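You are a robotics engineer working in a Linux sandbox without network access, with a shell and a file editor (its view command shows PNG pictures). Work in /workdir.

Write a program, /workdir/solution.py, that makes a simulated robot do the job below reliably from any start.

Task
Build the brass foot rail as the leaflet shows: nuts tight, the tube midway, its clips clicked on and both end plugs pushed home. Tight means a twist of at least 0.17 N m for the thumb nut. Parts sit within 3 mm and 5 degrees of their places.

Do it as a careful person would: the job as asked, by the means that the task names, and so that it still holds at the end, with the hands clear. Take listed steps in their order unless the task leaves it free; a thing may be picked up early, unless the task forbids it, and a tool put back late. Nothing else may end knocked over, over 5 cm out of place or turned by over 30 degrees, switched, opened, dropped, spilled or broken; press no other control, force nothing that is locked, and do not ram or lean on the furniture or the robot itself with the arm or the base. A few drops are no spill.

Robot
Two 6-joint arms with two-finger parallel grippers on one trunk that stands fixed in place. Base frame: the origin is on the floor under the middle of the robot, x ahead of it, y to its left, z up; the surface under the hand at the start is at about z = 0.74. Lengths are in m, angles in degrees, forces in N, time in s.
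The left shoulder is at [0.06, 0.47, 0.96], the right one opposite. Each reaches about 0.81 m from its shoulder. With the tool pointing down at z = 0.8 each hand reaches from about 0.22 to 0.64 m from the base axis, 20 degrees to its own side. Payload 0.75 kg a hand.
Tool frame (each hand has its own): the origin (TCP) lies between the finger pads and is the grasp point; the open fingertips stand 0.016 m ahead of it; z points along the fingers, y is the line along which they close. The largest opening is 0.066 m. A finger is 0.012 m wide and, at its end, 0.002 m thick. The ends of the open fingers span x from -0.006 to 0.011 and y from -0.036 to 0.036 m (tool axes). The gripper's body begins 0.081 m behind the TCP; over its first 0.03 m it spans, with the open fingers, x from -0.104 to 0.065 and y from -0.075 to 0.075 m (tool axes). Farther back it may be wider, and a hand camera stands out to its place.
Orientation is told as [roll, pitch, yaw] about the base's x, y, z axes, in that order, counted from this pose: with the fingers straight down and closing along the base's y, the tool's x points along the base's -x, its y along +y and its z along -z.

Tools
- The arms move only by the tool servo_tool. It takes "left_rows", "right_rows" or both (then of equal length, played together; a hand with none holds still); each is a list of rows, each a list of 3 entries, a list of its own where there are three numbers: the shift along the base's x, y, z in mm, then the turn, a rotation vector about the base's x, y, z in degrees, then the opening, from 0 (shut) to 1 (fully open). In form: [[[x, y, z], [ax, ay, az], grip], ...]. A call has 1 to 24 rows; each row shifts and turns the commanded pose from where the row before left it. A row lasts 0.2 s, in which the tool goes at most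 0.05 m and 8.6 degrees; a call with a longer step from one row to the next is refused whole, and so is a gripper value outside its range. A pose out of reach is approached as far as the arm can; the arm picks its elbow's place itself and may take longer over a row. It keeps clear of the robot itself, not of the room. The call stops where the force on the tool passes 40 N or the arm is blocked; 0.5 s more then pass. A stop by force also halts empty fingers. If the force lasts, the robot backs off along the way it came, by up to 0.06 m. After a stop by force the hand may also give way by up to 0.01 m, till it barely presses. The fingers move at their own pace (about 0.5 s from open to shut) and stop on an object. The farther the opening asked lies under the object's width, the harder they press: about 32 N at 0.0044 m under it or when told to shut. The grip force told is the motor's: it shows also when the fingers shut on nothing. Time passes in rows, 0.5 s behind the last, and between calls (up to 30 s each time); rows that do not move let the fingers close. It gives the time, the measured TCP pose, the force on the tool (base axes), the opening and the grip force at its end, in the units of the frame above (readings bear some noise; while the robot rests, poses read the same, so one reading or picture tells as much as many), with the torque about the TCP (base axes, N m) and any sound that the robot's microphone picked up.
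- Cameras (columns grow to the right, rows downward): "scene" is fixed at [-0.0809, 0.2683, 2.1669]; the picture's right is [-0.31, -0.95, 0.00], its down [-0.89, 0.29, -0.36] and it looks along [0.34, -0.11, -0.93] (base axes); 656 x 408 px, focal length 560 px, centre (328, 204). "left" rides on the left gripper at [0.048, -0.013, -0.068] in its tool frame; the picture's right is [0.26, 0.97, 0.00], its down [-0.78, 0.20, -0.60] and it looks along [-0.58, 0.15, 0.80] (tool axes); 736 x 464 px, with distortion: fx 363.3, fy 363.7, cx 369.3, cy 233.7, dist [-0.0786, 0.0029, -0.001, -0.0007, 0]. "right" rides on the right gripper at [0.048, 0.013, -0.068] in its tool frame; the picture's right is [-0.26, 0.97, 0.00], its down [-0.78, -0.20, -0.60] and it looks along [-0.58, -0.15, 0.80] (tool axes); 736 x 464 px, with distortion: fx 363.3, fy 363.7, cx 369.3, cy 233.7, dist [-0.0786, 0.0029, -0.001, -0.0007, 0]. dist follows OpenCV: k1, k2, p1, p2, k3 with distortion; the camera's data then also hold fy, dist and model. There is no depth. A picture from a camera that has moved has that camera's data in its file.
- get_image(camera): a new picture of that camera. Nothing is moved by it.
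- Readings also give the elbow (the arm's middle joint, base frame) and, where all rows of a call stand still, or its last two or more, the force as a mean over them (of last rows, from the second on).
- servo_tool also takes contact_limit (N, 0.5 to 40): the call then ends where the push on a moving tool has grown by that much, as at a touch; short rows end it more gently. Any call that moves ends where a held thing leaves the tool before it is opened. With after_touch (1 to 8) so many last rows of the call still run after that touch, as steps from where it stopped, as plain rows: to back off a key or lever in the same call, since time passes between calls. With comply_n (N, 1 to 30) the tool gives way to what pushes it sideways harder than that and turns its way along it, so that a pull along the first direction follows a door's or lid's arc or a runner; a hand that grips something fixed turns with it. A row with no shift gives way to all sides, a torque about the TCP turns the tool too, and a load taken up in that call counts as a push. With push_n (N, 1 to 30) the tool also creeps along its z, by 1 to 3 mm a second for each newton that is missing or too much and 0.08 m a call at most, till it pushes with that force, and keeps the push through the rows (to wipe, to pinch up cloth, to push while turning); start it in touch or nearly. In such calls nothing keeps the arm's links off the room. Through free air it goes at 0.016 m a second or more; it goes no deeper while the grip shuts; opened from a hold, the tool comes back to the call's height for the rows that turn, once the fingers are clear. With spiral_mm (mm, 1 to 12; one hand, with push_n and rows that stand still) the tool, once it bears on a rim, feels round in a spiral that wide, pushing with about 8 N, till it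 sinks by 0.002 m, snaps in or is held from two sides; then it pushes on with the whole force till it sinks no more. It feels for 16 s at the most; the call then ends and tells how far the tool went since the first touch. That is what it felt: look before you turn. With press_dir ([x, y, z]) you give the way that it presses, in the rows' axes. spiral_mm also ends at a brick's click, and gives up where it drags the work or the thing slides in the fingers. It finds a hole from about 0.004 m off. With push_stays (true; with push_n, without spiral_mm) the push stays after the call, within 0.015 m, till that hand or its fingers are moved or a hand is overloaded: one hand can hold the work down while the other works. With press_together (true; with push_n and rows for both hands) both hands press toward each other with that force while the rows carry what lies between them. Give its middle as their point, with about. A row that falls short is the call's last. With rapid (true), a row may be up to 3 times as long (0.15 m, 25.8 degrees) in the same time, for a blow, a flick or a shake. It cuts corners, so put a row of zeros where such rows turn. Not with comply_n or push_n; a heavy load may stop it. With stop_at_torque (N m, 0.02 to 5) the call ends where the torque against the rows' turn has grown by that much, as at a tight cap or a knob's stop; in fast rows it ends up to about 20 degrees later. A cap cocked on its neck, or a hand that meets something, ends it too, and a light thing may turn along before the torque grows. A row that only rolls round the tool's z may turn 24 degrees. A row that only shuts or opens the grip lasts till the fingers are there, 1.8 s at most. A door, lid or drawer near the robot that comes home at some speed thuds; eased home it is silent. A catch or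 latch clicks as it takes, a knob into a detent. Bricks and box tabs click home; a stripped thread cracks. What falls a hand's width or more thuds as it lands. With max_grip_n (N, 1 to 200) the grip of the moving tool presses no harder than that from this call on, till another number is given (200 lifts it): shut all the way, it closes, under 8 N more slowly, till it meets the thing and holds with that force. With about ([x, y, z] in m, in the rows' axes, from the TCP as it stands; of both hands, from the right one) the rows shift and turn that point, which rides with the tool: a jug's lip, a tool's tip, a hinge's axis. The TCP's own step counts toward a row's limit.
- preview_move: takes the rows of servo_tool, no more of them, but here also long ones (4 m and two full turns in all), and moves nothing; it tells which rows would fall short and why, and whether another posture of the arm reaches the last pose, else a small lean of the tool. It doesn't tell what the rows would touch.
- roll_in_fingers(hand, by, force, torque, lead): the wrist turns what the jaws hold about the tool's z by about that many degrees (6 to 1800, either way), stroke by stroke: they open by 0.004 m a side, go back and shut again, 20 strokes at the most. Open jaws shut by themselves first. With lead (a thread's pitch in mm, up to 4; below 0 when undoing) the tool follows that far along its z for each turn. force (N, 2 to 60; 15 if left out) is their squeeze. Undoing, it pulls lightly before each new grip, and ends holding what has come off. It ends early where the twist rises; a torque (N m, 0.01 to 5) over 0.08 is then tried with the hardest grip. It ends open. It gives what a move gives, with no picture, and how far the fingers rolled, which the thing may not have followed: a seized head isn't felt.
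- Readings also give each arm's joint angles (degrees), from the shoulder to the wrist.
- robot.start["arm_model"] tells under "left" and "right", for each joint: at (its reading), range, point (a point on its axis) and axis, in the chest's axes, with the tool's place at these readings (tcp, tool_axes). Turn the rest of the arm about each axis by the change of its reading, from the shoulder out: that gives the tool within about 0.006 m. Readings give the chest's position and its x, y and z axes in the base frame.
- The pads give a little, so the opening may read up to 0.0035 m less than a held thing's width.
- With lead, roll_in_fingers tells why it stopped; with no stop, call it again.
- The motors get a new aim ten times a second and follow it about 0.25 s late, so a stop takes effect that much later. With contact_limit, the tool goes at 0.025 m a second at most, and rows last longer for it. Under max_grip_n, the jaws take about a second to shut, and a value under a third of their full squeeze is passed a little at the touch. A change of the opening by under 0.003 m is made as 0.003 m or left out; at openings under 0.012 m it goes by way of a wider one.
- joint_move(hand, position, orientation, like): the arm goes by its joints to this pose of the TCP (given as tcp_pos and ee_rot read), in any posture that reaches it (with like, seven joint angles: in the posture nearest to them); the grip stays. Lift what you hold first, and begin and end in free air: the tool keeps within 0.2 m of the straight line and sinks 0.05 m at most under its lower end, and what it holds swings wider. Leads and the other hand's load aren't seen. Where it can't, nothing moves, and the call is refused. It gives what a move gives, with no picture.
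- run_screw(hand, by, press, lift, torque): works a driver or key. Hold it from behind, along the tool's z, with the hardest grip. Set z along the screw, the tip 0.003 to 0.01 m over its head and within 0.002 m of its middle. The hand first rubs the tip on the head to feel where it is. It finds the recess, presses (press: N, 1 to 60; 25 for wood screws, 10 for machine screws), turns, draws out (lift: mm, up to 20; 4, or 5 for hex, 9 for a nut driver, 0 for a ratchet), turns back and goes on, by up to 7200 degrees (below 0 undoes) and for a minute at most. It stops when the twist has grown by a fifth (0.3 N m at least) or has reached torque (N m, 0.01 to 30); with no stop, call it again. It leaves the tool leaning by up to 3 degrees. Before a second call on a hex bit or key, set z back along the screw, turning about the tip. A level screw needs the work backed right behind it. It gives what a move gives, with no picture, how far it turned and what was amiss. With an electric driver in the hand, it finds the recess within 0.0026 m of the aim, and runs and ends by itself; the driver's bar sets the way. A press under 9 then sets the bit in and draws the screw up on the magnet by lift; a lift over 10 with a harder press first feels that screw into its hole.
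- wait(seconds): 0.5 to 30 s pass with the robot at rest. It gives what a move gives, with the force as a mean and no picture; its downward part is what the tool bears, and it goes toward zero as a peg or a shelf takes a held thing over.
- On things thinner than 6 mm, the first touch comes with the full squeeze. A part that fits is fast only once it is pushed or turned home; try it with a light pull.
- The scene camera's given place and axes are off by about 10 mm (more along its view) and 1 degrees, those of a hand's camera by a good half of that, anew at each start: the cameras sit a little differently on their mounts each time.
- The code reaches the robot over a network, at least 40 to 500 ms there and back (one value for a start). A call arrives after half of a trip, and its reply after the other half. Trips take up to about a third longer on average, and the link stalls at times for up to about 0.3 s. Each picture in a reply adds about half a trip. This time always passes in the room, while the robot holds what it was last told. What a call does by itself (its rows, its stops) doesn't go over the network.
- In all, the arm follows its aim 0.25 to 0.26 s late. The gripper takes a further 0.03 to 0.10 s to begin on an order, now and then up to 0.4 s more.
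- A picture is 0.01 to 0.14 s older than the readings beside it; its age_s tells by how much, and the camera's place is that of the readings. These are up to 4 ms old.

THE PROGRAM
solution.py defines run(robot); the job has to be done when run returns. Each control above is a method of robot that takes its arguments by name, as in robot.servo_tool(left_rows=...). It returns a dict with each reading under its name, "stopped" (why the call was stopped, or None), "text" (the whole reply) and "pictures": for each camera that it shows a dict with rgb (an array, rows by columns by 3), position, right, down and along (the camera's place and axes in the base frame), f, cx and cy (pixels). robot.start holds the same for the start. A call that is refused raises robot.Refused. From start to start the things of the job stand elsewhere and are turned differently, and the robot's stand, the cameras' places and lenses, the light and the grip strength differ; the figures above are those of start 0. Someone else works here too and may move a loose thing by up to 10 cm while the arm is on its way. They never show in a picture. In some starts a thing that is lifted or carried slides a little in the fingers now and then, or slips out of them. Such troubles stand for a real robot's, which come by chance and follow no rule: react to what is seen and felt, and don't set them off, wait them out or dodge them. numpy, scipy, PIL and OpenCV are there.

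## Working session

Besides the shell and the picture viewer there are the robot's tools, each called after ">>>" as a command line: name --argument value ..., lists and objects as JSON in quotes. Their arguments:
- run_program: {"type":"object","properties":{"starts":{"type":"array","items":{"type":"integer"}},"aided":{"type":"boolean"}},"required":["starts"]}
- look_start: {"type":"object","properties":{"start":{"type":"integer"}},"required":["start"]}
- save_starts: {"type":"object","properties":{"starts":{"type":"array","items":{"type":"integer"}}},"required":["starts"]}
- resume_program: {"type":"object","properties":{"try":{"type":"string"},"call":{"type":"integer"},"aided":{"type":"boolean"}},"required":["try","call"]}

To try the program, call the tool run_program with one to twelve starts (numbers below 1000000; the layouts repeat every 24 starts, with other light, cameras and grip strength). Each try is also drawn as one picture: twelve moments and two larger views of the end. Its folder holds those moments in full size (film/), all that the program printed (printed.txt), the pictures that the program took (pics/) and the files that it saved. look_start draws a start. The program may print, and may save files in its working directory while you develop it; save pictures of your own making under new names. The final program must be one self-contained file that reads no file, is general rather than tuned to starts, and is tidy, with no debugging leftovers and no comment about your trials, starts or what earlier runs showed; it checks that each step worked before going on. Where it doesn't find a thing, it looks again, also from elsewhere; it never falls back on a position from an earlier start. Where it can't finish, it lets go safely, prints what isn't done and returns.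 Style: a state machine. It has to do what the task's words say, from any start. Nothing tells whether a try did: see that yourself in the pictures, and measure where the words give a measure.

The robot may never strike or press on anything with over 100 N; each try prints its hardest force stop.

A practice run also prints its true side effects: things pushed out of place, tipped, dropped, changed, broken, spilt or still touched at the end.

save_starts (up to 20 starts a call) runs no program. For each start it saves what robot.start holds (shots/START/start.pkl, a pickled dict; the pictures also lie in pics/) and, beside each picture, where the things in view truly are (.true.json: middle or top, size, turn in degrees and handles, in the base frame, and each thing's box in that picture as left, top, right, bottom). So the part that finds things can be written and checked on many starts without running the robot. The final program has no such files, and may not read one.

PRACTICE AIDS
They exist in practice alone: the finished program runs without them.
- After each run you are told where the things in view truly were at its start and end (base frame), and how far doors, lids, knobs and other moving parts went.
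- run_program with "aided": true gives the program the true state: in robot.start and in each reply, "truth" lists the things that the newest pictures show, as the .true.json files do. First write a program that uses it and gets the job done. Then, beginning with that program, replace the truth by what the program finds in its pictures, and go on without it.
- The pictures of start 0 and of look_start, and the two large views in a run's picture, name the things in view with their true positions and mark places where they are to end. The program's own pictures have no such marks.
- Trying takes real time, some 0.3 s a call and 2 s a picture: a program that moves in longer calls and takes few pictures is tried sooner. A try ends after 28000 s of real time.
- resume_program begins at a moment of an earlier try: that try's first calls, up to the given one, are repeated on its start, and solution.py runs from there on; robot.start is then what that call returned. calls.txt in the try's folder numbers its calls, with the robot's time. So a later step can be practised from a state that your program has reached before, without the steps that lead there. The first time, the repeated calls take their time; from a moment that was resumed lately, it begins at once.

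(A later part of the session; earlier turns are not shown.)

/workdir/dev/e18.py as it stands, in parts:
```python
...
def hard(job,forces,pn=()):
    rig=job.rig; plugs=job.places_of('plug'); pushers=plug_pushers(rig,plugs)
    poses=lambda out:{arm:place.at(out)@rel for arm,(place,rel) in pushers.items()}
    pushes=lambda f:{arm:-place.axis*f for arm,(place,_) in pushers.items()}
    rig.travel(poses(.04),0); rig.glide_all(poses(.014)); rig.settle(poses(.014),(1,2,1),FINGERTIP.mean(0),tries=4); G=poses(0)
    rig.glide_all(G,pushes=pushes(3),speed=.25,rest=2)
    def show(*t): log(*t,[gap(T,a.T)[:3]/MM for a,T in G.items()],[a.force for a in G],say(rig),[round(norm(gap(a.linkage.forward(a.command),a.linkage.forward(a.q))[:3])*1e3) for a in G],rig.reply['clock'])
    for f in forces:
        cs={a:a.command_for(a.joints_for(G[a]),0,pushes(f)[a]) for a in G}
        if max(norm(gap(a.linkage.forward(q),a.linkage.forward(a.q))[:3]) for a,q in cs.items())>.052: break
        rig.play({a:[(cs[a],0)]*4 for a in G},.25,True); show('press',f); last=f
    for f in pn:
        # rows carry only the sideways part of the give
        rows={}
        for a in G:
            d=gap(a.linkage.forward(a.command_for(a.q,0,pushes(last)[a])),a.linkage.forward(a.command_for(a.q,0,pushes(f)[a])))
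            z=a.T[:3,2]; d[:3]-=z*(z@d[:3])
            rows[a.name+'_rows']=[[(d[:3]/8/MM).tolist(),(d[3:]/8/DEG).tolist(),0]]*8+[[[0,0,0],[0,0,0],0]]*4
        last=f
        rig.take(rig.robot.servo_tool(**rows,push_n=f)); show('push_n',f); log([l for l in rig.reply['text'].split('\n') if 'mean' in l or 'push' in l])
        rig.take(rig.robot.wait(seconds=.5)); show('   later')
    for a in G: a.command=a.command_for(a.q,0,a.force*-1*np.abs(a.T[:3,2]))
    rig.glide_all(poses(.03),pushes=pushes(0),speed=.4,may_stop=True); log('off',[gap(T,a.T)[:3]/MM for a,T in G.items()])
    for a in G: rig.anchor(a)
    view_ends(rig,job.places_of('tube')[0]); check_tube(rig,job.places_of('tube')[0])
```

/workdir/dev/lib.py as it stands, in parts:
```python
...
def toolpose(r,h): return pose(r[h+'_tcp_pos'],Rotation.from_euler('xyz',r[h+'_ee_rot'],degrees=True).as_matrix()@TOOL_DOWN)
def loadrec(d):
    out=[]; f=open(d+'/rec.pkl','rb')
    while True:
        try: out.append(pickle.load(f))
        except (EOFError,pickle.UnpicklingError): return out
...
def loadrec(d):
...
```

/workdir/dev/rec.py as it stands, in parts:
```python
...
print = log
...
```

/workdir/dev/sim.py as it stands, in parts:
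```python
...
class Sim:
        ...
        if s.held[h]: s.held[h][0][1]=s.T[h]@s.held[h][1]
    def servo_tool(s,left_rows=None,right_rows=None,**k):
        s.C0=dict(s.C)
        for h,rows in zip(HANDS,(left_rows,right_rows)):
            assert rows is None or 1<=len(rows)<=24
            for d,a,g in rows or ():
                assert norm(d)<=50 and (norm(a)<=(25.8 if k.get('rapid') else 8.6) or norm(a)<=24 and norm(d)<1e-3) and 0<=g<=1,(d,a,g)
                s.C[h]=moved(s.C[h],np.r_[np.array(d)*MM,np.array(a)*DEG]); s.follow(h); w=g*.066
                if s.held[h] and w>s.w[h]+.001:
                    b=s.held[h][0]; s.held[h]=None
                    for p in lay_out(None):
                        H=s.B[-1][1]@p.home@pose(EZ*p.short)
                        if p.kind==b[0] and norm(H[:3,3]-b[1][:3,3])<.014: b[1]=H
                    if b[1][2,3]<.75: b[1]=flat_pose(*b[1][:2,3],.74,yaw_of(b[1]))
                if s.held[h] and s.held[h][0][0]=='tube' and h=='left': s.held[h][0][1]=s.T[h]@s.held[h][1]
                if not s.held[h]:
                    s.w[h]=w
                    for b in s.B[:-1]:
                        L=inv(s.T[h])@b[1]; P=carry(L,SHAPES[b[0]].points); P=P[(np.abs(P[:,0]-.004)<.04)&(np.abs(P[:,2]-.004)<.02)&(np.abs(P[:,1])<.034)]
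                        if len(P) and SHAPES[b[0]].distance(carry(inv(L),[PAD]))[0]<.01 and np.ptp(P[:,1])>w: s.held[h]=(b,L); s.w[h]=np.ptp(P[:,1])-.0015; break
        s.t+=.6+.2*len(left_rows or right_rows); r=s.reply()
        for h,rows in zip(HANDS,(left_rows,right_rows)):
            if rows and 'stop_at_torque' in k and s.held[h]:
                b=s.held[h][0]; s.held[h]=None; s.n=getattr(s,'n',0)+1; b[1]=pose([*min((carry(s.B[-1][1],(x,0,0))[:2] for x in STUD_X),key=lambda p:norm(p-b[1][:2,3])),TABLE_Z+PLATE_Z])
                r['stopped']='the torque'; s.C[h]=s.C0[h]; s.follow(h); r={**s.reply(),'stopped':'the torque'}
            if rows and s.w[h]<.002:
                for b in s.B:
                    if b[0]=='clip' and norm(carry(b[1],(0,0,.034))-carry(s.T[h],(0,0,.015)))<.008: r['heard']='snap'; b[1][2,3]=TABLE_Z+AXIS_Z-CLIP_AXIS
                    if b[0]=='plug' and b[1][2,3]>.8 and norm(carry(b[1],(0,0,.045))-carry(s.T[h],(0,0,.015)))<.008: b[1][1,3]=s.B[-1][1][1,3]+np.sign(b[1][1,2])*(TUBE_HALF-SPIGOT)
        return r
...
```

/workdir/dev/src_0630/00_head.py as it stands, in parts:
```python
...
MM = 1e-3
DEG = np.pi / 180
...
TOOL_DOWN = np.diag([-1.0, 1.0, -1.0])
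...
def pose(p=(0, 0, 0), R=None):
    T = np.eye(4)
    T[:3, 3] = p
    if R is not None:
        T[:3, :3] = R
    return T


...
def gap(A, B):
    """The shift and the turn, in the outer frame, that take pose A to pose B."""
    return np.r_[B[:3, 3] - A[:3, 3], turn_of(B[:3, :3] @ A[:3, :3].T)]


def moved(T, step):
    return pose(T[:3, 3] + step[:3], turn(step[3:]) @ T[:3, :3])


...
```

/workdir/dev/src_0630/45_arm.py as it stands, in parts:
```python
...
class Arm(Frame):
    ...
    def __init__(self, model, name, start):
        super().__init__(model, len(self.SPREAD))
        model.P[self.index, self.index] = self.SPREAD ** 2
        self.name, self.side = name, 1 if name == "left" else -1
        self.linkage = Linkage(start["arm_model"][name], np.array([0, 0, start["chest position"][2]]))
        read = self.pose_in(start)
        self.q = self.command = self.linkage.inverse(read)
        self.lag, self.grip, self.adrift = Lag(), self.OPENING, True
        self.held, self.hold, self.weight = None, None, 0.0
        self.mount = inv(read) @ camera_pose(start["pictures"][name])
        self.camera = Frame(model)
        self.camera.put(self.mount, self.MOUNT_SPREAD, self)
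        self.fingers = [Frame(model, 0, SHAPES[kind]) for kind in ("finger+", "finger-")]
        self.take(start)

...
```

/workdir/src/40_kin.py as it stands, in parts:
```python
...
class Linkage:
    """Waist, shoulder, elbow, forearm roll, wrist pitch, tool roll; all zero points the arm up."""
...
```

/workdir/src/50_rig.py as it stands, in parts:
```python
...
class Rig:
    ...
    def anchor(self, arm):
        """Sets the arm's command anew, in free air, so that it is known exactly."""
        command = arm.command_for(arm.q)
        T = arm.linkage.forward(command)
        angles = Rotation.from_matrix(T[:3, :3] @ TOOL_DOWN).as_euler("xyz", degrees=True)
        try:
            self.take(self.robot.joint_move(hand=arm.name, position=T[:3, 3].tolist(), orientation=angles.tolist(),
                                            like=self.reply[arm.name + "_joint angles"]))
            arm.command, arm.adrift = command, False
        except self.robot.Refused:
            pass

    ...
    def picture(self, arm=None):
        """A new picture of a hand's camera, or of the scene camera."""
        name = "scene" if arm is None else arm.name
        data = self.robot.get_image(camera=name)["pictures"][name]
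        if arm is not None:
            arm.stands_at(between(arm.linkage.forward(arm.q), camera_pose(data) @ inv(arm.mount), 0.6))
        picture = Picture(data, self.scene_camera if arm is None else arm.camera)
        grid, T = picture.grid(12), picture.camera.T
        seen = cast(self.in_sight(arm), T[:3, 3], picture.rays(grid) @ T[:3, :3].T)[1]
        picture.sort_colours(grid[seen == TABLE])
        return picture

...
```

```bash
cd /workdir; cat dev/lib.py | head -80; cat dev/aided.py; cat dev/rec.py; cat dev/replay.py
```

```text
import glob,pickle,sys,time
for _f in sorted(glob.glob('/workdir/src/*.py')): exec(compile(open(_f).read(),_f,'exec'))
np.set_printoptions(suppress=True,linewidth=200,precision=2)
def campose(d): return pose(d['position'],Rotation.from_matrix(np.c_[d['right'],d['down'],d['along']]).as_matrix())
def draw(pic,outlines,sc=2,crop=None,rot=True):
    im=cv2.resize(pic.rgb[:,:,::-1].astype(np.uint8),None,fx=sc,fy=sc,interpolation=cv2.INTER_CUBIC)
    P=[]
    for o in outlines:
        if o.picture is not pic: continue
        px=o.now(); P.append(px)
        tr=getattr(o,'trust',o.weight)/o.weight
        for p,t in zip(px,tr):
            c=(0,255,0) if t>.5 else (0,0,255)
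            cv2.circle(im,tuple(np.round(((p+.5)*sc-.5)*16).astype(int)),int(16*(.6 if sc<3 else 1)),c,-1,cv2.LINE_AA,4)
    if crop and P:
        P=np.vstack(P); c=((P.min(0)+P.max(0))/2*sc).astype(int)
        x=int(np.clip(c[0]-crop[0]//2,0,im.shape[1]-crop[0])); y=int(np.clip(c[1]-crop[1]//2,0,im.shape[0]-crop[1]))
        im=im[y:y+crop[1],x:x+crop[0]]
    return cv2.rotate(im,cv2.ROTATE_180) if rot else im
def grid(ims,cols,f='/workdir/v/a.png'):
    ims=list(ims)
    while len(ims)%cols: ims.append(np.zeros_like(ims[0]))
    cv2.imwrite(f,np.vstack([np.hstack(ims[i:i+cols]) for i in range(0,len(ims),cols)]))
def colours(pic):
    g=np.stack(np.meshgrid(np.arange(4,pic.width,12),np.arange(4,pic.height,12)),-1).reshape(-1,2)
    T=pic.camera.T; d,s,_=cast([],T[:3,3],pic.rays(g)@T[:3,:3].T); pic.sort_colours(g[s==TABLE])
KIND={'oak block':'block','rail bracket':'bracket','brass tube':'tube','end plug':'plug','thumb nut':'nut','saddle clip':'clip'}
def truepose(t):
    k=KIND[t['name']]
    return flat_pose(t['centre'][0],t['centre'][1],t['foot_top_z'][0],t['yaw']*DEG+(np.pi/2 if k=='tube' else 0))

def toolpose(r,h): return pose(r[h+'_tcp_pos'],Rotation.from_euler('xyz',r[h+'_ee_rot'],degrees=True).as_matrix()@TOOL_DOWN)
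def loadrec(d):
    out=[]; f=open(d+'/rec.pkl','rb')
    while True:
        try: out.append(pickle.load(f))
        except (EOFError,pickle.UnpicklingError): return out
def withrgb(d,n,c,p):
    import os
    return {**p,'rgb':cv2.imread(f'{d}/pics/{n:03d}_{c}.png')[:,:,::-1]}
def loadrec(d):
    import os
    out=[]; f=open(d+'/rec.pkl','rb'); files={c:sorted(glob.glob(f'{d}/pics/*_{c}.png'),key=lambda s:int(os.path.basename(s).split('_')[0])) for c in ('left','right','scene')}; k={c:0 for c in files}
    while True:
        try: e=pickle.load(f)
        except (EOFError,pickle.UnpicklingError): return out
        for c,p in e[2].get('pictures',{}).items():
            p['file']=files[c][k[c]] if k[c]<len(files[c]) else None; k[c]+=1
        out.append(e)
def withrgb(p): return {**p,'rgb':cv2.imread(p['file'])[:,:,::-1]}


import time, pickle, zlib, base64, io
U = np.repeat([MM, DEG], 3)
KIND={'oak block':'block','rail bracket':'bracket','brass tube':'tube','end plug':'plug','thumb nut':'nut','saddle clip':'clip'}
def truth_near(rig,kind,p,r=.03):
    return [(t['centre'],t['yaw'],t.get('tilt'),t['foot_top_z']) for t in (rig.robot.truth or ()) if KIND.get(t['name'])==kind and np.hypot(t['centre'][0]-p[0],t['centre'][1]-p[1])<r]
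class _P(pickle.Pickler):
    def persistent_id(s,o):
        if isinstance(o,type) and o.__name__ in ('Job','Rig','Arm','Frame','Part','Model','Place','Hold','Linkage','Lag','Leg'): return ('C',o.__name__)
        if isinstance(o,Shape): return ('S',[k for k,v in SHAPES.items() if v is o][0])
        if isinstance(o,Rec): return ('R',0)
def save_state(job,state):
    rig=job.rig; rig.reply={k:v for k,v in rig.reply.items() if k not in ('pictures','truth')}
    b=io.BytesIO(); _P(b).dump((job,state,rig.robot.n)); open(f'state_{rig.robot.n}.pkl','wb').write(zlib.compress(b.getvalue()))
def load_state(robot,blob):
    class L(pickle.Unpickler):
        def persistent_load(s,i): return {'C':globals(),'S':SHAPES,'R':[robot]}[i[0]][i[1]]
    job,state,robot.n=L(io.BytesIO(zlib.decompress(blob))).load(); return job,state
CAP=2300
def drive(job,state,until=lambda job,state:False):
    t0=job.rig.reply['clock']
    while state and not until(job,state) and job.rig.reply['clock']<t0+CAP:
        if state!='choose':
            save_state(job,state); log(f'== {state} {job.place.kind+str(job.places.index(job.place)) if job.place else ""} call {job.rig.robot.n} clock {job.rig.reply["clock"]:.0f} cpu {time.process_time():.0f} n {len(job.rig.model.x)}')
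        state=job.step(state)
    if state: save_state(job,state); log('== end at',state,'call',job.rig.robot.n)
    return state
def begin(robot):
    return load_state(robot,base64.b85decode(STATE)) if 'STATE' in globals() else (Job(robot),'find_board')
def run(robot):
    job,state=begin(robot); drive(job,state); job.report()


# ---- dev recorder
import pickle as _pk, time as _time, traceback as _tb
_logf = open('log.txt', 'w')
def log(*a):
    with np.printoptions(suppress=True, linewidth=220, precision=2):
        _logf.write(' '.join(str(x) for x in a) + '\n'); _logf.flush()
print = log
class Rec:
    def __init__(s, robot):
        s._r = robot; s.start = robot.start; s.Refused = robot.Refused; s._f = open('rec.pkl', 'wb'); s.n = 0; s.truth = None
        s._put('start', {}, robot.start)
    def _put(s, n, a, r):
        r = dict(r); s.truth = r.get('truth', s.truth)
        if 'pictures' in r: r['pictures'] = {c: {k: v for k, v in p.items() if k != 'rgb'} for c, p in r['pictures'].items()}
        _pk.dump((n, a, r), s._f); s._f.flush()
    def __getattr__(s, n):
        def f(**a):
            s.n += 1
            try: r = getattr(s._r, n)(**a)
            except s.Refused as e:
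                log('REFUSED', n, e); s._put(n, a, {'refused': str(e)}); raise
            s._put(n, a, r)
            if r.get('clock', 0) > s.start['clock'] + CAP + 300: raise SystemError('cap')
            return r
        return f
    def note(s, **a): _pk.dump(('note', a, {}), s._f)
_run = run
def run(robot):
    try: _run(Rec(robot))
    except Exception:
        log(_tb.format_exc()); raise
# replay.py RUNDIR [exp.py ...]: runs the current src + experiment on the recorded replies; MEAS list gets (call, picture, outlines, found)
import sys,os,glob,pickle
os.makedirs('/tmp/rp',exist_ok=True)
exec(open('/workdir/dev/lib.py').read())
def log(*a):
    if VERB: print(*a)
VERB=True
class End(Exception): pass
class Replay:
    class Refused(Exception): pass
    def __init__(s,d):
        s.R=[e for e in loadrec(d) if e[0]!='note']; s.n=0; s.i=0; s.truth=None; s.start=s.fix(s.R[0][2])
    def fix(s,r):
        r=dict(r); s.truth=r.get('truth',s.truth)
        if 'pictures' in r: r['pictures']={c:withrgb(p) if p['file'] else p for c,p in r['pictures'].items()}
        return r
    def __getattr__(s,n):
        def f(**a):
            s.n+=1; s.i+=1
            if s.i>=len(s.R) or s.R[s.i][0]!=n: raise End(f'{s.i} {n}')
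            if 'refused' in s.R[s.i][2]: raise s.Refused(s.R[s.i][2]['refused'])
            return s.fix(s.R[s.i][2])
        return f
    def note(s,**a): pass
MEAS=[]
def replay(d,files,hook=None,state=None):
    g=globals()
    exec(open('/workdir/dev/aided.py').read(),g)
    if state:
        import zlib,base64; g['STATE']=base64.b85encode(zlib.compress(open(state,'rb').read()))
    for f in files: exec(compile(open(f).read(),f,'exec'),g)
    g['save_state']=lambda rig,name:None
    rb=Replay(os.path.abspath(d)); old=Rig.measure
    def measure(self,picture,bodies,*a,**k):
        if hook: hook(self,rb,picture,bodies,'before')
        f=old(self,picture,bodies,*a,**k)
        if hook: hook(self,rb,picture,bodies,f)
        return f
    Rig.measure=measure
    try: run(rb)
    except (End,Trouble) as e: print('end',repr(e))
    Rig.measure=old
```

```bash
cd /workdir; grep -n "" runs/033_start3/log.txt | sed -n '1,400p' | awk '{print substr($0,1,190)}' | grep -v "stroke [0-9]" | tail -110
```

```text
112:  miss [-0.02 -0.35  8.59] 0.5058900532846136 want 7.600000000000001
113:  check nut [('board', 0.72), ('block', 0.58), ('bracket', 0.62), ('nut', 0.5)] [-0.51  0.15  7.1 ] 0.0612602687108489
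114:== tighten nut4 call 162 clock 255 cpu 28 n 164
115:stroke right -12 321 447 1.4
116:  check nut [('board', 0.63), ('block', 0.64), ('bracket', 0.65), ('nut', 0.51)] [-0.4  -0.18  6.41] 0.15048660757545457
117:  height 6.4 turns 0.0 [([0.51, -0.115, 0.798], -98.0, 0, [0.792, 0.804])]
118:  straddle [ 1.14  0.04  2.11 -0.04 -0.    0.12]
130:  check nut [('board', 0.64), ('block', 0.63), ('bracket', 0.67), ('nut', 0.52)] [-0.28  0.    2.32] 0.1963943197572997
131:  height 2.3 turns 3.85 [([0.51, -0.115, 0.794], -34.0, 0, [0.788, 0.8])]
132:  straddle [ 0.67 -0.96  0.03  0.04 -0.1  -0.19]
139:  STOP stopped in row 6 (right hand): the torque grew by the amount asked; the commanded pose is now the measured one
141:  check nut [('board', 0.62), ('block', 0.66), ('bracket', 0.66), ('nut', 0.51)] [-0.05 -0.17  0.15] 0.13917453051241607
142:  height 0.1 turns 6.12 [([0.51, -0.115, 0.792], -113.0, 0, [0.786, 0.798])]
143:  straddle [ 0.01 -0.93 -1.5  -0.22  0.05  0.07]
144:  STOP stopped in row 10 (right hand): the torque grew by the amount asked; the commanded pose is now the measured one
146:== fetch nut5 call 227 clock 412 cpu 31 n 164
147:leg nut [0.42 0.05 0.74] left -24 22 0.8 None
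148:  approach nut left 0.51 [-0.43 -0.04 -0.    0.   -0.   -0.  ]
149:  at [ 0.27  0.46  1.   -0.1  -0.17  0.05]
150:  width 0.0205 [ 0.47  0.11  1.09 -0.2  -0.27  0.08]
151:  hold [('nut', 0.5)] [-0.73  0.36  1.11 -0.22  0.36 -0.05] width 0.0205
152:== insert nut5 call 236 clock 429 cpu 33 n 164
153:  hold [('nut', 0.45), ('board', 0.71), ('block', 0.6), ('bracket', 0.64), ('nut', 0.29)] [ 0.26 -0.01 -0.21 -0.02  0.03 -0.12] width 0.0205
154:  hold [('nut', 0.45), ('board', 0.66), ('block', 0.7), ('bracket', 0.71), ('nut', 0.35)] [-0.1   0.01  0.13 -0.   -0.18 -0.1 ] width 0.0205
155:  settled False [-0.64  1.63 15.46  0.43  0.09 -0.08]
156:  entered [0.72 0.2  6.25 0.2  0.11 0.26]
157:  hold [('nut', 0.48), ('board', 0.73), ('block', 0.67), ('bracket', 0.76), ('nut', 0.16)] [-0.07 -0.05 -0.07 -0.18  0.13 -0.07] width 0.0203
158:  miss [ 0.01 -0.58  6.05] 0.4026269407361953 want 7.600000000000001
159:  check nut [('board', 0.73), ('nut', 0.51), ('block', 0.67), ('bracket', 0.69), ('nut', 0.15)] [ 0.01 -0.31  5.72] 0.125360357683531
160:== tighten nut5 call 251 clock 448 cpu 34 n 164
161:stroke left -30 93 183 2.4
162:  check nut [('board', 0.55), ('nut', 0.51), ('block', 0.66), ('bracket', 0.63), ('nut', 0.45)] [ 0.16 -0.24  5.83] 0.050640003907802225
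163:  height 5.8 turns 0.0 [([0.51, -0.015, 0.798], 59.0, 0, [0.792, 0.804])]
164:  straddle [ 0.61 -1.67  4.54 -0.35 -0.12 -0.08]
180:  check nut [('board', 0.61), ('nut', 0.53), ('block', 0.63), ('bracket', 0.67), ('nut', 0.41)] [ 0.1  -0.26  2.15] 0.08158693167658386
181:  height 2.1 turns 3.72 [([0.51, -0.015, 0.794], 173.0, 0, [0.788, 0.8])]
182:  straddle [-0.03 -0.49  0.7   0.14 -0.03  0.41]
193:  STOP stopped in row 5 (left hand): the torque grew by the amount asked; the commanded pose is now the measured one
195:  check nut [('board', 0.58), ('nut', 0.47), ('block', 0.69), ('bracket', 0.65), ('nut', 0.44)] [ 0.18 -0.1  -0.05] 0.04393436948436478
196:  height -0.0 turns 6.3 [([0.51, -0.015, 0.792], 37.0, 0, [0.786, 0.798])]
197:  straddle [-8.76  0.83 -2.8   0.86  0.23 -0.57]
198:  straddle [-8.09  1.72 -2.58  1.1   0.4  -0.29]
199:  straddle [-9.44  1.72 -2.42  1.29  0.52 -0.6 ]
200:tighten: the fingers don't go down round the nut
201:== recover nut5 call 367 clock 672 cpu 37 n 164
202:== find_parts nut5 call 368 clock 674 cpu 37 n 164
203:== clear nut5 call 368 clock 674 cpu 37 n 164
204:== tighten nut5 call 368 clock 674 cpu 39 n 164
205:stroke left -30 93 183 2.4
206:  check nut [('board', 0.62), ('nut', 0.37), ('block', 0.65), ('bracket', 0.7), ('nut', 0.43)] [-0.01 -0.02  0.03] 0.0795787546516604
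207:  height 0.0 turns 6.3 [([0.51, -0.015, 0.792], 37.0, 0, [0.786, 0.798])]
208:  straddle [-8.86  1.15 -2.79  0.99  0.67 -0.53]
209:  straddle [-8.51  1.46 -2.6   1.08  0.64 -0.37]
210:  straddle [-8.6   1.57 -2.77  0.99  0.73 -0.33]
211:tighten: the fingers don't go down round the nut
212:== recover nut5 call 379 clock 693 cpu 40 n 164
213:== find_parts nut5 call 380 clock 695 cpu 40 n 164
214:== clear nut5 call 380 clock 695 cpu 40 n 164
215:== tighten nut5 call 380 clock 695 cpu 41 n 164
216:stroke left -30 93 183 2.4
217:  check nut [('board', 0.62), ('nut', 0.33), ('block', 0.66), ('bracket', 0.7), ('nut', 0.38)] [ 0.02 -0.01  0.05] 0.03769309322661827
218:  height 0.0 turns 6.3 [([0.51, -0.015, 0.792], 37.0, 0, [0.786, 0.798])]
219:  straddle [-9.24  2.   -2.57  1.51  0.58 -0.45]
220:  straddle [-8.89  1.52 -2.82  1.52  0.66 -0.42]
221:  straddle [-8.36  1.74 -2.79  1.7   0.65 -0.4 ]
222:tighten: the fingers don't go down round the nut
223:== recover nut5 call 391 clock 714 cpu 43 n 164
224:== find_parts nut5 call 392 clock 716 cpu 43 n 164
225:== clear nut5 call 392 clock 716 cpu 43 n 164
226:== fetch nut6 call 392 clock 716 cpu 44 n 164
227:leg nut [0.28 0.23 0.74] left 0 22 0.1 None
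228:  approach nut left 0.45 [-0.54  0.56  0.    0.    0.   -0.  ]
229:  at [-16.09  21.09  -1.08   2.81   2.37   0.26]
230:  width 0.0 [-19.25   7.06  -2.03   1.4    1.54  -1.27]
231:  STOP stopped in row 1 (left hand): the force on the tool passed its limit at 48 N (the readings are from after the stop); the commanded pose is now the measured one
232:fetch: the arm was stopped (stopped in row 1 (left hand): the force on the tool passed its limit at 48 N (the readings are from after the stop); the commanded pose is now the measured on
233:== recover nut6 call 400 clock 730 cpu 46 n 164
234:== find_parts nut6 call 401 clock 732 cpu 46 n 164
235:== clear nut6 call 401 clock 732 cpu 46 n 164
236:== fetch nut6 call 401 clock 732 cpu 47 n 164
237:leg nut [0.28 0.23 0.74] left 12 22 0.2 None
238:  approach nut left 0.59 [ 0.89 -0.83 -0.   -0.    0.    0.  ]
239:  STOP stopped in row 3 (left hand): the force on the tool passed its limit at 47 N (the readings are from after the stop); the commanded pose is now the measured one
240:fetch: the arm was stopped (stopped in row 3 (left hand): the force on the tool passed its limit at 47 N (the readings are from after the stop); the commanded pose is now the measured on
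241:== recover nut6 call 407 clock 741 cpu 48 n 164
242:== find_parts nut6 call 408 clock 743 cpu 48 n 164
243:== clear nut6 call 408 clock 743 cpu 48 n 164
244:clearing Leg nut [0.6  0.16 0.74] left 4.6
245:  approach nut left 0.64 [-0.06 -0.32  0.    0.   -0.    0.  ]
246:  at [-8.32  8.05 -1.24  1.34  1.86 -0.04]
247:  width 0.0 [-9.67 -6.58 -1.51  0.1   0.65 -0.69]
248:clear: the fingers missed the nut
249:== recover nut6 call 417 clock 758 cpu 51 n 164
250:  STOP stopped in row 6 (left hand): the force on the tool passed its limit at 40 N (the readings are from after the stop); the commanded pose is now the measured one
251:recover: the arm was stopped (stopped in row 6 (left hand): the force on the tool passed its limit at 40 N (the readings are from after the stop); the commanded pose is now the measured 
252:== recover nut6 call 418 clock 760 cpu 51 n 164
253:== find_parts nut6 call 419 clock 762 cpu 51 n 164
254:== clear nut6 call 419 clock 762 cpu 51 n 164
255:clearing Leg nut [0.6  0.16 0.74] left 5.4
256:  approach nut left 0.53 [23.06 -2.7   0.    0.   -0.    0.  ]
257:clear: the hand has no room at the nut
258:== recover nut6 call 422 clock 766 cpu 53 n 164
259:== find_parts nut6 call 423 clock 769 cpu 53 n 164
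260:== clear nut6 call 423 clock 769 cpu 53 n 164
261:== fetch nut6 call 423 clock 769 cpu 55 n 164
262:leg nut [0.28 0.23 0.74] left 0 22 1.5 None
263:  STOP stopped in row 4 (left hand): the force on the tool passed its limit at 44 N (the readings are from after the stop); the commanded pose is now the measured one
264:fetch: the arm was stopped (stopped in row 4 (left hand): the force on the tool passed its limit at 44 N (the readings are from after the stop); the commanded pose is now the measured on
265:== end at leave call 424
266:not done: nut, nut, nut, tube, clip, clip, plug, plug
```

```bash
cd /workdir; cat > /tmp/a.py <<'E'
exec(open('/workdir/dev/lib.py').read())
R=loadrec('/workdir/runs/033_start3')
st=R[0][2]
lk=Linkage(st['arm_model']['left'],np.array([0,0,.96]))
cmd=None
for i,(n,a,r) in enumerate(R):
    if i<345 or i>400: continue
    if n=='get_image': print(i,'img'); continue
    if 'refused' in r: print(i,n,'REF',r['refused']); continue
    if n=='joint_move' and a['hand']=='left':
        cmd=pose(a['position'],Rotation.from_euler('xyz',a['orientation'],degrees=True).as_matrix()@TOOL_DOWN)
    if n=='servo_tool' and 'left_rows' in a and cmd is not None:
        for s,t,g in a['left_rows']: cmd=moved(cmd,np.r_[np.array(s)*MM,np.array(t)*DEG])
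    T=toolpose(r,'left')
    print(i,n,len(a.get('left_rows',[])),{k:v for k,v in a.items() if 'rows' not in k and k not in('position','orientation')}, 'read',T[:3,3]*1e3,'cmd-read',None if cmd is None else gap(T,cmd)/np.repeat([MM,DEG],3),r['left_joint angles'],r['stopped'])
    if r['stopped']: cmd=T
    if n=='joint_move': print('   ',r['text'][:400])
E
python3 /tmp/a.py; cat src/40_kin.py
```

```text
345 servo_tool 3 {} read [505.2 -12.9 804.9] cmd-read None [52.8, 62.3, 0.0, 40.2, -21.4, 58.5, 62.8] None
346 servo_tool 3 {} read [505.2 -12.4 805.5] cmd-read None [52.7, 62.3, 0.0, 40.1, -21.4, 58.9, 62.8] None
347 servo_tool 8 {'rapid': True, 'stop_at_torque': 0.2} read [515.6 -10.4 818. ] cmd-read None [38.9, 62.0, 0.0, 40.5, 31.1, 58.4, -59.9] None
348 servo_tool 10 {'rapid': True} read [503.8 -13.1 804. ] cmd-read None [52.8, 61.9, 0.0, 41.1, -21.3, 58.0, 62.8] None
349 servo_tool 3 {} read [505.3 -13.6 805.1] cmd-read None [52.8, 62.3, 0.0, 40.1, -21.3, 58.5, 62.8] None
350 servo_tool 8 {'rapid': True, 'stop_at_torque': 0.2} read [515.8  -9.3 817.6] cmd-read None [38.7, 62.3, 0.0, 40.1, 31.3, 59.0, -59.9] None
351 servo_tool 10 {'rapid': True} read [503.2 -13.7 806.2] cmd-read None [52.8, 61.8, 0.0, 40.8, -21.0, 58.2, 62.2] None
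352 servo_tool 3 {} read [505.7 -12.6 807. ] cmd-read None [52.7, 61.8, 0.0, 40.8, -21.4, 58.1, 62.4] None
353 servo_tool 8 {'rapid': True, 'stop_at_torque': 0.2} read [508.6  -7.8 813.1] cmd-read None [47.3, 52.1, 0.0, 60.2, -2.7, 36.1, 16.0] stopped in row 5 (left hand): the torque grew by the amount asked; the commanded pose is now the measured one
354 servo_tool 2 {} read [508.3  -7.5 812.8] cmd-read [ 0.3  -0.3   0.3  -0.4   0.01 -0.01] [47.3, 52.1, 0.0, 60.2, -3.0, 36.3, 16.1] None
355 servo_tool 3 {} read [497.7   1.2 835.9] cmd-read [-4.91 -0.86  8.53 -0.8  -0.56 -0.36] [47.6, 47.4, 0.0, 64.6, -3.4, 37.3, 16.8] None
356 joint_move 0 {'hand': 'left', 'like': [47.6, 47.4, 0.0, 64.6, -3.4, 37.3, 16.8]} read [493.2   6.7 827.9] cmd-read [ 6.78 -2.29 26.9  -2.01 -1.54  0.52] [47.7, 46.7, 0.0, 67.4, -4.0, 35.5, 17.2] None
    clock: 655.2
left_tcp_pos: [0.4932, 0.0067, 0.8279]
left_ee_rot: [-5.9, -30.0, -31.5]
left_wrist_force: [11.2, -12.1, -3.5]
left_wrist_torque: [0.11, 0.08, -0.06]
left_gripper_width: 0.0272
left_grasp_force: 0.0
left_joint angles: [47.7, 46.7, 0.0, 67.4, -4.0, 35.5, 17.2]
left_elbow: [0.2349, 0.278, 1.1219]
right_tcp_pos: [0.2431, -0.4476, 1.0399]
right_ee_rot: [-0.6, 3.1, -21.9]
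right_wrist_force
357 servo_tool 7 {} read [481.6  -5.1 844.6] cmd-read [ 2.55 -6.99 13.65 -1.51 -1.17 -0.13] [54.2, 52.8, 0.0, 51.1, -22.2, 57.8, 64.9] None
358 img
359 servo_tool 4 {} read [494.8  -6.6 811.7] cmd-read [ 8.71 -0.78 10.45 -0.95 -1.21  0.34] [53.1, 58.4, 0.0, 46.4, -21.6, 57.0, 63.7] None
360 servo_tool 3 {} read [491.9  -7.6 804. ] cmd-read [ 4.55 -1.82  9.58 -0.78 -0.78  0.05] [53.5, 59.4, 0.0, 45.8, -21.8, 57.5, 63.7] None
361 servo_tool 6 {} read [497.  -12.1 803. ] cmd-read [11.79  6.93 -1.22 -0.32 -0.11  0.83] [53.4, 60.9, 0.0, 43.3, -22.0, 57.6, 63.4] None
362 servo_tool 3 {} read [494.1  -8.4 804.3] cmd-read [ 9.86  0.54 28.13 -1.73 -1.45  0.81] [53.3, 59.5, 0.0, 45.7, -22.0, 56.9, 63.9] None
363 servo_tool 3 {} read [491.   -6.7 804. ] cmd-read [12.11  0.47 27.77 -1.66 -2.04  0.57] [53.4, 59.4, 0.0, 45.6, -21.3, 58.0, 63.7] None
364 servo_tool 9 {} read [497.6 -11.3 803.2] cmd-read [10.44  7.97 -2.23 -0.1  -0.01  0.77] [53.3, 61.2, 0.0, 42.5, -21.9, 58.4, 63.3] None
365 servo_tool 3 {} read [491.5  -6.7 803.9] cmd-read [ 9.74  2.61 23.44 -1.32 -1.29  1.03] [53.4, 59.4, 0.0, 45.8, -21.6, 57.7, 63.7] None
366 servo_tool 3 {} read [490.8  -6.1 803.5] cmd-read [ 9.49  4.23  7.65 -0.21 -0.53  0.76] [53.4, 59.3, 0.0, 46.0, -21.7, 57.7, 63.8] None
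367 servo_tool 7 {} read [496.2 -11.3 803.4] cmd-read [11.27  8.98 -4.09 -0.03  0.14  1.18] [53.4, 61.0, 0.0, 42.9, -21.8, 58.4, 63.1] None
368 servo_tool 6 {} read [467.4   1.6 826.7] cmd-read [ 0.6  -6.06 26.65 -1.97 -1.37 -0.28] [55.1, 53.4, 0.0, 52.7, -22.5, 59.7, 65.1] None
369 servo_tool 3 {} read [478.1   1.3 825.8] cmd-read [ 5.87 -2.68 12.91 -1.29 -1.14  0.15] [54.1, 54.7, 0.0, 50.4, -21.9, 59.6, 64.6] None
370 img
371 servo_tool 5 {} read [489.6  -5.  803.6] cmd-read [10.87  3.04  7.33 -0.9  -0.88  0.68] [53.6, 59.4, 0.0, 45.8, -21.8, 58.6, 63.6] None
372 servo_tool 3 {} read [491.1  -7.  803.4] cmd-read [ 9.68  5.57  6.17 -0.3  -0.6   0.78] [53.5, 59.7, 0.0, 45.3, -21.7, 58.3, 63.6] None
373 servo_tool 6 {} read [496.9 -11.9 803. ] cmd-read [11.    9.8  -5.27  0.27  0.01  1.1 ] [53.3, 61.2, 0.0, 42.4, -21.6, 58.4, 63.0] None
374 servo_tool 3 {} read [492.4  -7.5 803.6] cmd-read [ 8.69  4.34 20.73 -1.05 -1.01  1.07] [53.4, 59.7, 0.0, 45.3, -21.8, 57.9, 63.7] None
375 servo_tool 3 {} read [490.5  -6.4 804. ] cmd-read [12.88  2.23 24.3  -1.59 -1.68  0.65] [53.5, 59.6, 0.0, 45.3, -21.6, 58.5, 63.7] None
376 servo_tool 8 {} read [497.2 -11.6 803.2] cmd-read [10.6  10.03 -5.02  0.27  0.1   1.03] [53.3, 61.3, 0.0, 42.3, -21.6, 58.6, 63.1] None
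377 servo_tool 3 {} read [491.6  -7.1 803.6] cmd-read [ 9.06  4.29 21.11 -1.22 -1.1   1.  ] [53.5, 59.7, 0.0, 45.1, -21.7, 58.3, 63.6] None
378 servo_tool 3 {} read [491.1  -6.7 803.7] cmd-read [12.25  2.31 26.21 -1.9  -1.75  1.07] [53.5, 59.7, 0.0, 45.1, -21.6, 58.5, 63.6] None
379 servo_tool 9 {} read [497.1 -11.5 803.1] cmd-read [10.79  9.87 -3.86  0.33 -0.02  0.98] [53.3, 61.2, 0.0, 42.4, -21.6, 58.5, 63.1] None
380 servo_tool 6 {} read [468.6   2.  826.2] cmd-read [ 0.92 -6.14 27.07 -1.88 -1.36  0.02] [54.8, 53.5, 0.0, 52.5, -22.0, 59.6, 64.8] None
381 servo_tool 3 {} read [478.1   3.6 824.8] cmd-read [ 6.34 -4.5  13.9  -1.08 -1.12  0.09] [54.0, 54.1, 0.0, 51.8, -22.0, 58.7, 64.8] None
382 img
383 servo_tool 5 {} read [487.5  -2.4 802.8] cmd-read [12.7   2.19  6.18 -0.81 -1.21  0.49] [53.5, 59.1, 0.0, 46.3, -21.4, 59.1, 63.7] None
384 servo_tool 3 {} read [490.2  -5.9 803.3] cmd-read [10.4   6.36  3.48 -0.23 -0.48  0.95] [53.5, 59.5, 0.0, 45.5, -21.8, 58.5, 63.5] None
385 servo_tool 8 {} read [496.5 -11.1 803.1] cmd-read [10.99 11.04 -8.29  0.26  0.39  1.17] [53.4, 61.3, 0.0, 42.3, -21.9, 58.9, 63.0] None
386 servo_tool 3 {} read [490.8  -6.4 803.8] cmd-read [10.4   5.63 17.66 -1.03 -0.97  1.59] [53.5, 59.5, 0.0, 45.5, -21.5, 58.2, 63.2] None
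387 servo_tool 3 {} read [490.   -5.6 803.3] cmd-read [10.54  6.52  2.64 -0.03 -0.5   1.21] [53.5, 59.3, 0.0, 45.9, -21.6, 58.2, 63.7] None
388 servo_tool 8 {} read [496.8 -11.6 802.9] cmd-read [10.93 12.2  -8.81  0.35  0.33  1.22] [53.4, 61.6, 0.0, 41.6, -21.7, 59.3, 62.8] None
389 servo_tool 3 {} read [491.4  -6.7 803.7] cmd-read [ 9.95  6.66 16.92 -0.72 -0.98  1.36] [53.4, 59.7, 0.0, 45.1, -21.4, 58.3, 63.4] None
390 servo_tool 3 {} read [490.1  -6.  804. ] cmd-read [13.51  4.17 20.82 -1.33 -1.69  1.08] [53.5, 59.5, 0.0, 45.3, -21.4, 58.8, 63.6] None
391 servo_tool 9 {} read [497.3 -11.4 802.9] cmd-read [10.84 12.51 -8.31  0.25  0.27  1.27] [53.4, 61.7, 0.0, 41.3, -21.7, 59.5, 62.6] None
392 servo_tool 6 {} read [468.7   2.9 822.1] cmd-read [ 1.43 -5.21 26.57 -1.83 -1.5  -0.06] [55.0, 54.7, 0.0, 50.9, -22.2, 61.3, 64.4] None
393 servo_tool 13 {} read [259.1 240.7 800.9] cmd-read [-0.73 -0.9   1.6  -0.1  -0.28  0.2 ] [46.8, 13.2, 0.0, 129.4, 5.4, 39.1, 34.3] None
394 img
395 servo_tool 4 {} read [260.7 241.4 773.4] cmd-read [ 1.67 -6.47  3.03 -0.73 -0.57 -0.16] [46.9, 17.7, 0.0, 130.5, 5.2, 32.6, 34.9] None
396 servo_tool 3 {} read [262.1 237.9 778.2] cmd-read [ 3.57 -7.81  7.96 -1.34 -1.19 -0.42] [47.1, 16.8, 0.0, 130.4, 5.5, 32.5, 35.0] None
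397 servo_tool 5 {} read [256.8 243.7 758.3] cmd-read [ 6.09 -9.2  -2.14 -1.19 -1.35 -0.45] [47.2, 20.3, 0.0, 131.0, 5.6, 30.0, 34.6] None
398 servo_tool 3 {} read [256.7 243.5 758.3] cmd-read [ 5.79 -9.33 -2.12 -1.28 -1.23 -0.34] [47.2, 20.3, 0.0, 131.0, 5.5, 30.0, 34.6] None
399 servo_tool 2 {} read [253.7 229.7 757.7] cmd-read [ 8.79  4.47 -1.52  0.06 -0.3   1.12] [49.2, 20.7, 0.0, 130.4, 6.0, 28.7, 34.6] None
400 servo_tool 2 {} read [258.7 245.7 758.7] cmd-read [  3.79 -11.53  -2.52  -1.49  -1.3   -0.33] [46.7, 20.2, 0.0, 130.9, 5.2, 30.4, 34.4] stopped in row 1 (left hand): the force on the tool passed its limit at 48 N (the readings are from after the stop); the commanded pose is now the measured one

# ---------------------------------------------------------------- the arms' geometry

class Linkage:
    """Waist, shoulder, elbow, forearm roll, wrist pitch, tool roll; all zero points the arm up."""

    LOW = np.array([-170, -85, 20, -150, -100, -168]) * DEG
    HIGH = np.array([170, 79.5, 155, 150, 123, 168]) * DEG
    LEEWAY = np.array([3, 1, 6, 10, 1, 5]) * DEG

    def __init__(self, description, chest):
        points = np.array(description["point"]) + chest
        self.shoulder = points[1]
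        self.upper, self.fore = norm(points[3] - points[1]), norm(points[5] - points[3])
        self.hand = norm(np.array(description["tcp"]) + chest - points[5])

    def chain(self, q):
        """The tool's pose, and each joint's axis and a point on it."""
        R, p, axes, points = np.eye(3), self.shoulder, [], []
        for angle, axis, length in zip(q, (EZ, EY, EY, EZ, EY, EZ), (0, self.upper, self.fore, 0, self.hand, 0)):
            axes.append(R @ axis)
            points.append(p)
            R = R @ turn(axis * angle)
            p = p + R[:, 2] * length
        return pose(p, R), np.array(axes), np.array(points)

    def forward(self, q):
        return self.chain(q)[0]

    def jacobian(self, q):
        T, axes, points = self.chain(q)
        return np.c_[np.cross(axes, T[:3, 3] - points), axes].T

    def stretch(self, T):
        """How far the wrist is from the shoulder."""
        return norm(T[:3, 3] - T[:3, 2] * self.hand - self.shoulder)

    def inverse(self, T):
        wrist = T[:3, 3] - T[:3, 2] * self.hand - self.shoulder
        a, b = self.upper, self.fore
        elbow = np.arccos(np.clip((wrist @ wrist - a * a - b * b) / (2 * a * b), -1, 1))
        shoulder = np.arctan2(np.hypot(*wrist[:2]), wrist[2]) - np.arctan2(b * np.sin(elbow), a + b * np.cos(elbow))
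        waist = np.arctan2(wrist[1], wrist[0])
        R = (turn(EZ * waist) @ turn(EY * (shoulder + elbow))).T @ T[:3, :3]
        return np.array([waist, shoulder, elbow, np.arctan2(R[1, 2], R[0, 2]),
                         np.arccos(np.clip(R[2, 2], -1, 1)), np.arctan2(R[2, 1], -R[2, 0])])

    def weight_moments(self, q):
        """For each joint, the lever by which the hand's weight turns it."""
        T, axes, points = self.chain(q)
        lever = T[:3, 3] - 0.11 * T[:3, 2] - points
        return axes[:, 1] * lever[:, 0] - axes[:, 0] * lever[:, 1]
```

```bash
cd /workdir; cat dev/pic.py; python3 dev/pic.py runs/033_start3 358 370 394 404 x.7; python3 - <<'E'
exec(open('/workdir/dev/lib.py').read())
R=loadrec('/workdir/runs/033_start3')
print(R[356][2]['text'][400:])
for i in (352,353,354,355,356,357,359,360,361,362,368,369,392,393,395,396,397,398,399,400,401):
    r=R[i][2]; print(i,r['clock'],r['left_wrist_force'],r['left_wrist_torque'],r['left_gripper_width'],r['left_grasp_force'],r.get('heard'))
E
```

```text
# pic.py rundir call [call...]: pictures taken at or just before those calls
exec(open('/workdir/dev/lib.py').read())
d=sys.argv[1]; R=[e for e in loadrec(d) if e[0]!='note']; ims=[]; sc=float([a for a in sys.argv if a[0]=='x'][0][1:]) if any(a[0]=='x' for a in sys.argv) else .7
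import re
m=re.search(r'call (\d+)',open(d+'/log.txt').read()); off=int(m.group(1))
for c in [int(a) for a in sys.argv[2:] if a[0]!='x']:
    k=max(i for i,e in enumerate(R) if i+off<=c and e[0]=='get_image'); cam,p=list(R[k][2]['pictures'].items())[0]
    im=cv2.resize(cv2.rotate(cv2.imread(p['file']),cv2.ROTATE_180),(int(736*sc),int(464*sc)),interpolation=cv2.INTER_AREA); cv2.putText(im,f'{k+off} {cam}',(5,15),0,.5,(0,0,255)); ims.append(im)
grid(ims,min(len(ims),int(1600/736/sc)))
: [0.2, 0.9, -0.3]
right_wrist_torque: [-0.01, 0.02, 0.02]
right_gripper_width: 0.0272
right_grasp_force: 0.1
right_joint angles: [5.9, -31.3, 0.0, 122.8, 1.0, 91.5, 27.7]
right_elbow: [-0.0441, -0.4808, 1.247]
chest position: [0.0, -0.0001, 0.96]
chest axes: [[1.0, 0.0, 0.0], [0.0, 1.0, 0.0], [0.0, 0.0, 1.0]]
352 649.9 [-9.8, 12.5, 2.1] [-0.03, -0.07, -0.05] 0.0277 0.0 None
353 652.0 [-6.1, 8.2, -1.9] [-0.16, 0.03, -0.04] 0.0202 33.1 None
354 653.0 [-5.7, 6.6, -0.2] [-0.11, -0.07, -0.04] 0.0272 0.0 None
355 654.3 [12.3, -10.9, -3.0] [0.06, 0.04, -0.08] 0.0272 0.0 None
356 655.2 [11.2, -12.1, -3.5] [0.11, 0.08, -0.06] 0.0272 0.0 None
357 657.4 [-10.3, 14.7, 0.4] [-0.07, 0.03, -0.1] 0.0272 0.1 None
359 659.3 [-11.1, 13.4, 4.3] [0.01, -0.01, 0.1] 0.0274 0.4 None
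360 660.5 [-4.4, 4.8, 3.2] [0.09, 0.02, -0.03] 0.0274 0.4 None
361 662.4 [-11.6, 12.9, 10.0] [-0.1, 0.05, 0.01] 0.027 0.0 None
362 663.7 [11.2, -17.4, -3.6] [0.01, -0.11, -0.19] 0.0275 1.1 None
368 673.9 [11.0, -15.6, -3.0] [-0.08, 0.0, -0.12] 0.0272 0.1 None
369 677.8 [-10.8, 14.3, 0.7] [-0.08, -0.08, 0.04] 0.0272 0.1 None
392 716.0 [12.4, -16.6, -2.8] [-0.05, 0.01, -0.12] 0.0272 0.1 None
393 721.5 [0.2, -2.4, 3.4] [0.06, 0.05, 0.06] 0.0373 0.0 None
395 723.4 [-2.4, 3.0, 2.4] [-0.01, 0.07, -0.07] 0.0373 0.0 None
396 724.7 [1.9, -1.1, -4.4] [0.09, 0.04, 0.03] 0.0373 0.0 None
397 726.4 [-9.7, 12.6, 25.4] [-0.3, 0.28, 0.0] 0.036 0.0 None
398 727.7 [-7.6, 11.5, 28.5] [-0.1, 0.48, -0.14] 0.0358 0.0 None
399 728.9 [-8.9, 0.2, 15.0] [-0.19, -0.02, -0.03] 0.0 25.3 None
400 729.9 [0.0, 0.1, 0.7] [0.1, 0.05, 0.03] 0.0335 0.1 None
401 731.8 [-1.0, 0.8, -6.4] [-0.09, -0.1, 0.03] 0.0374 0.1 None
```

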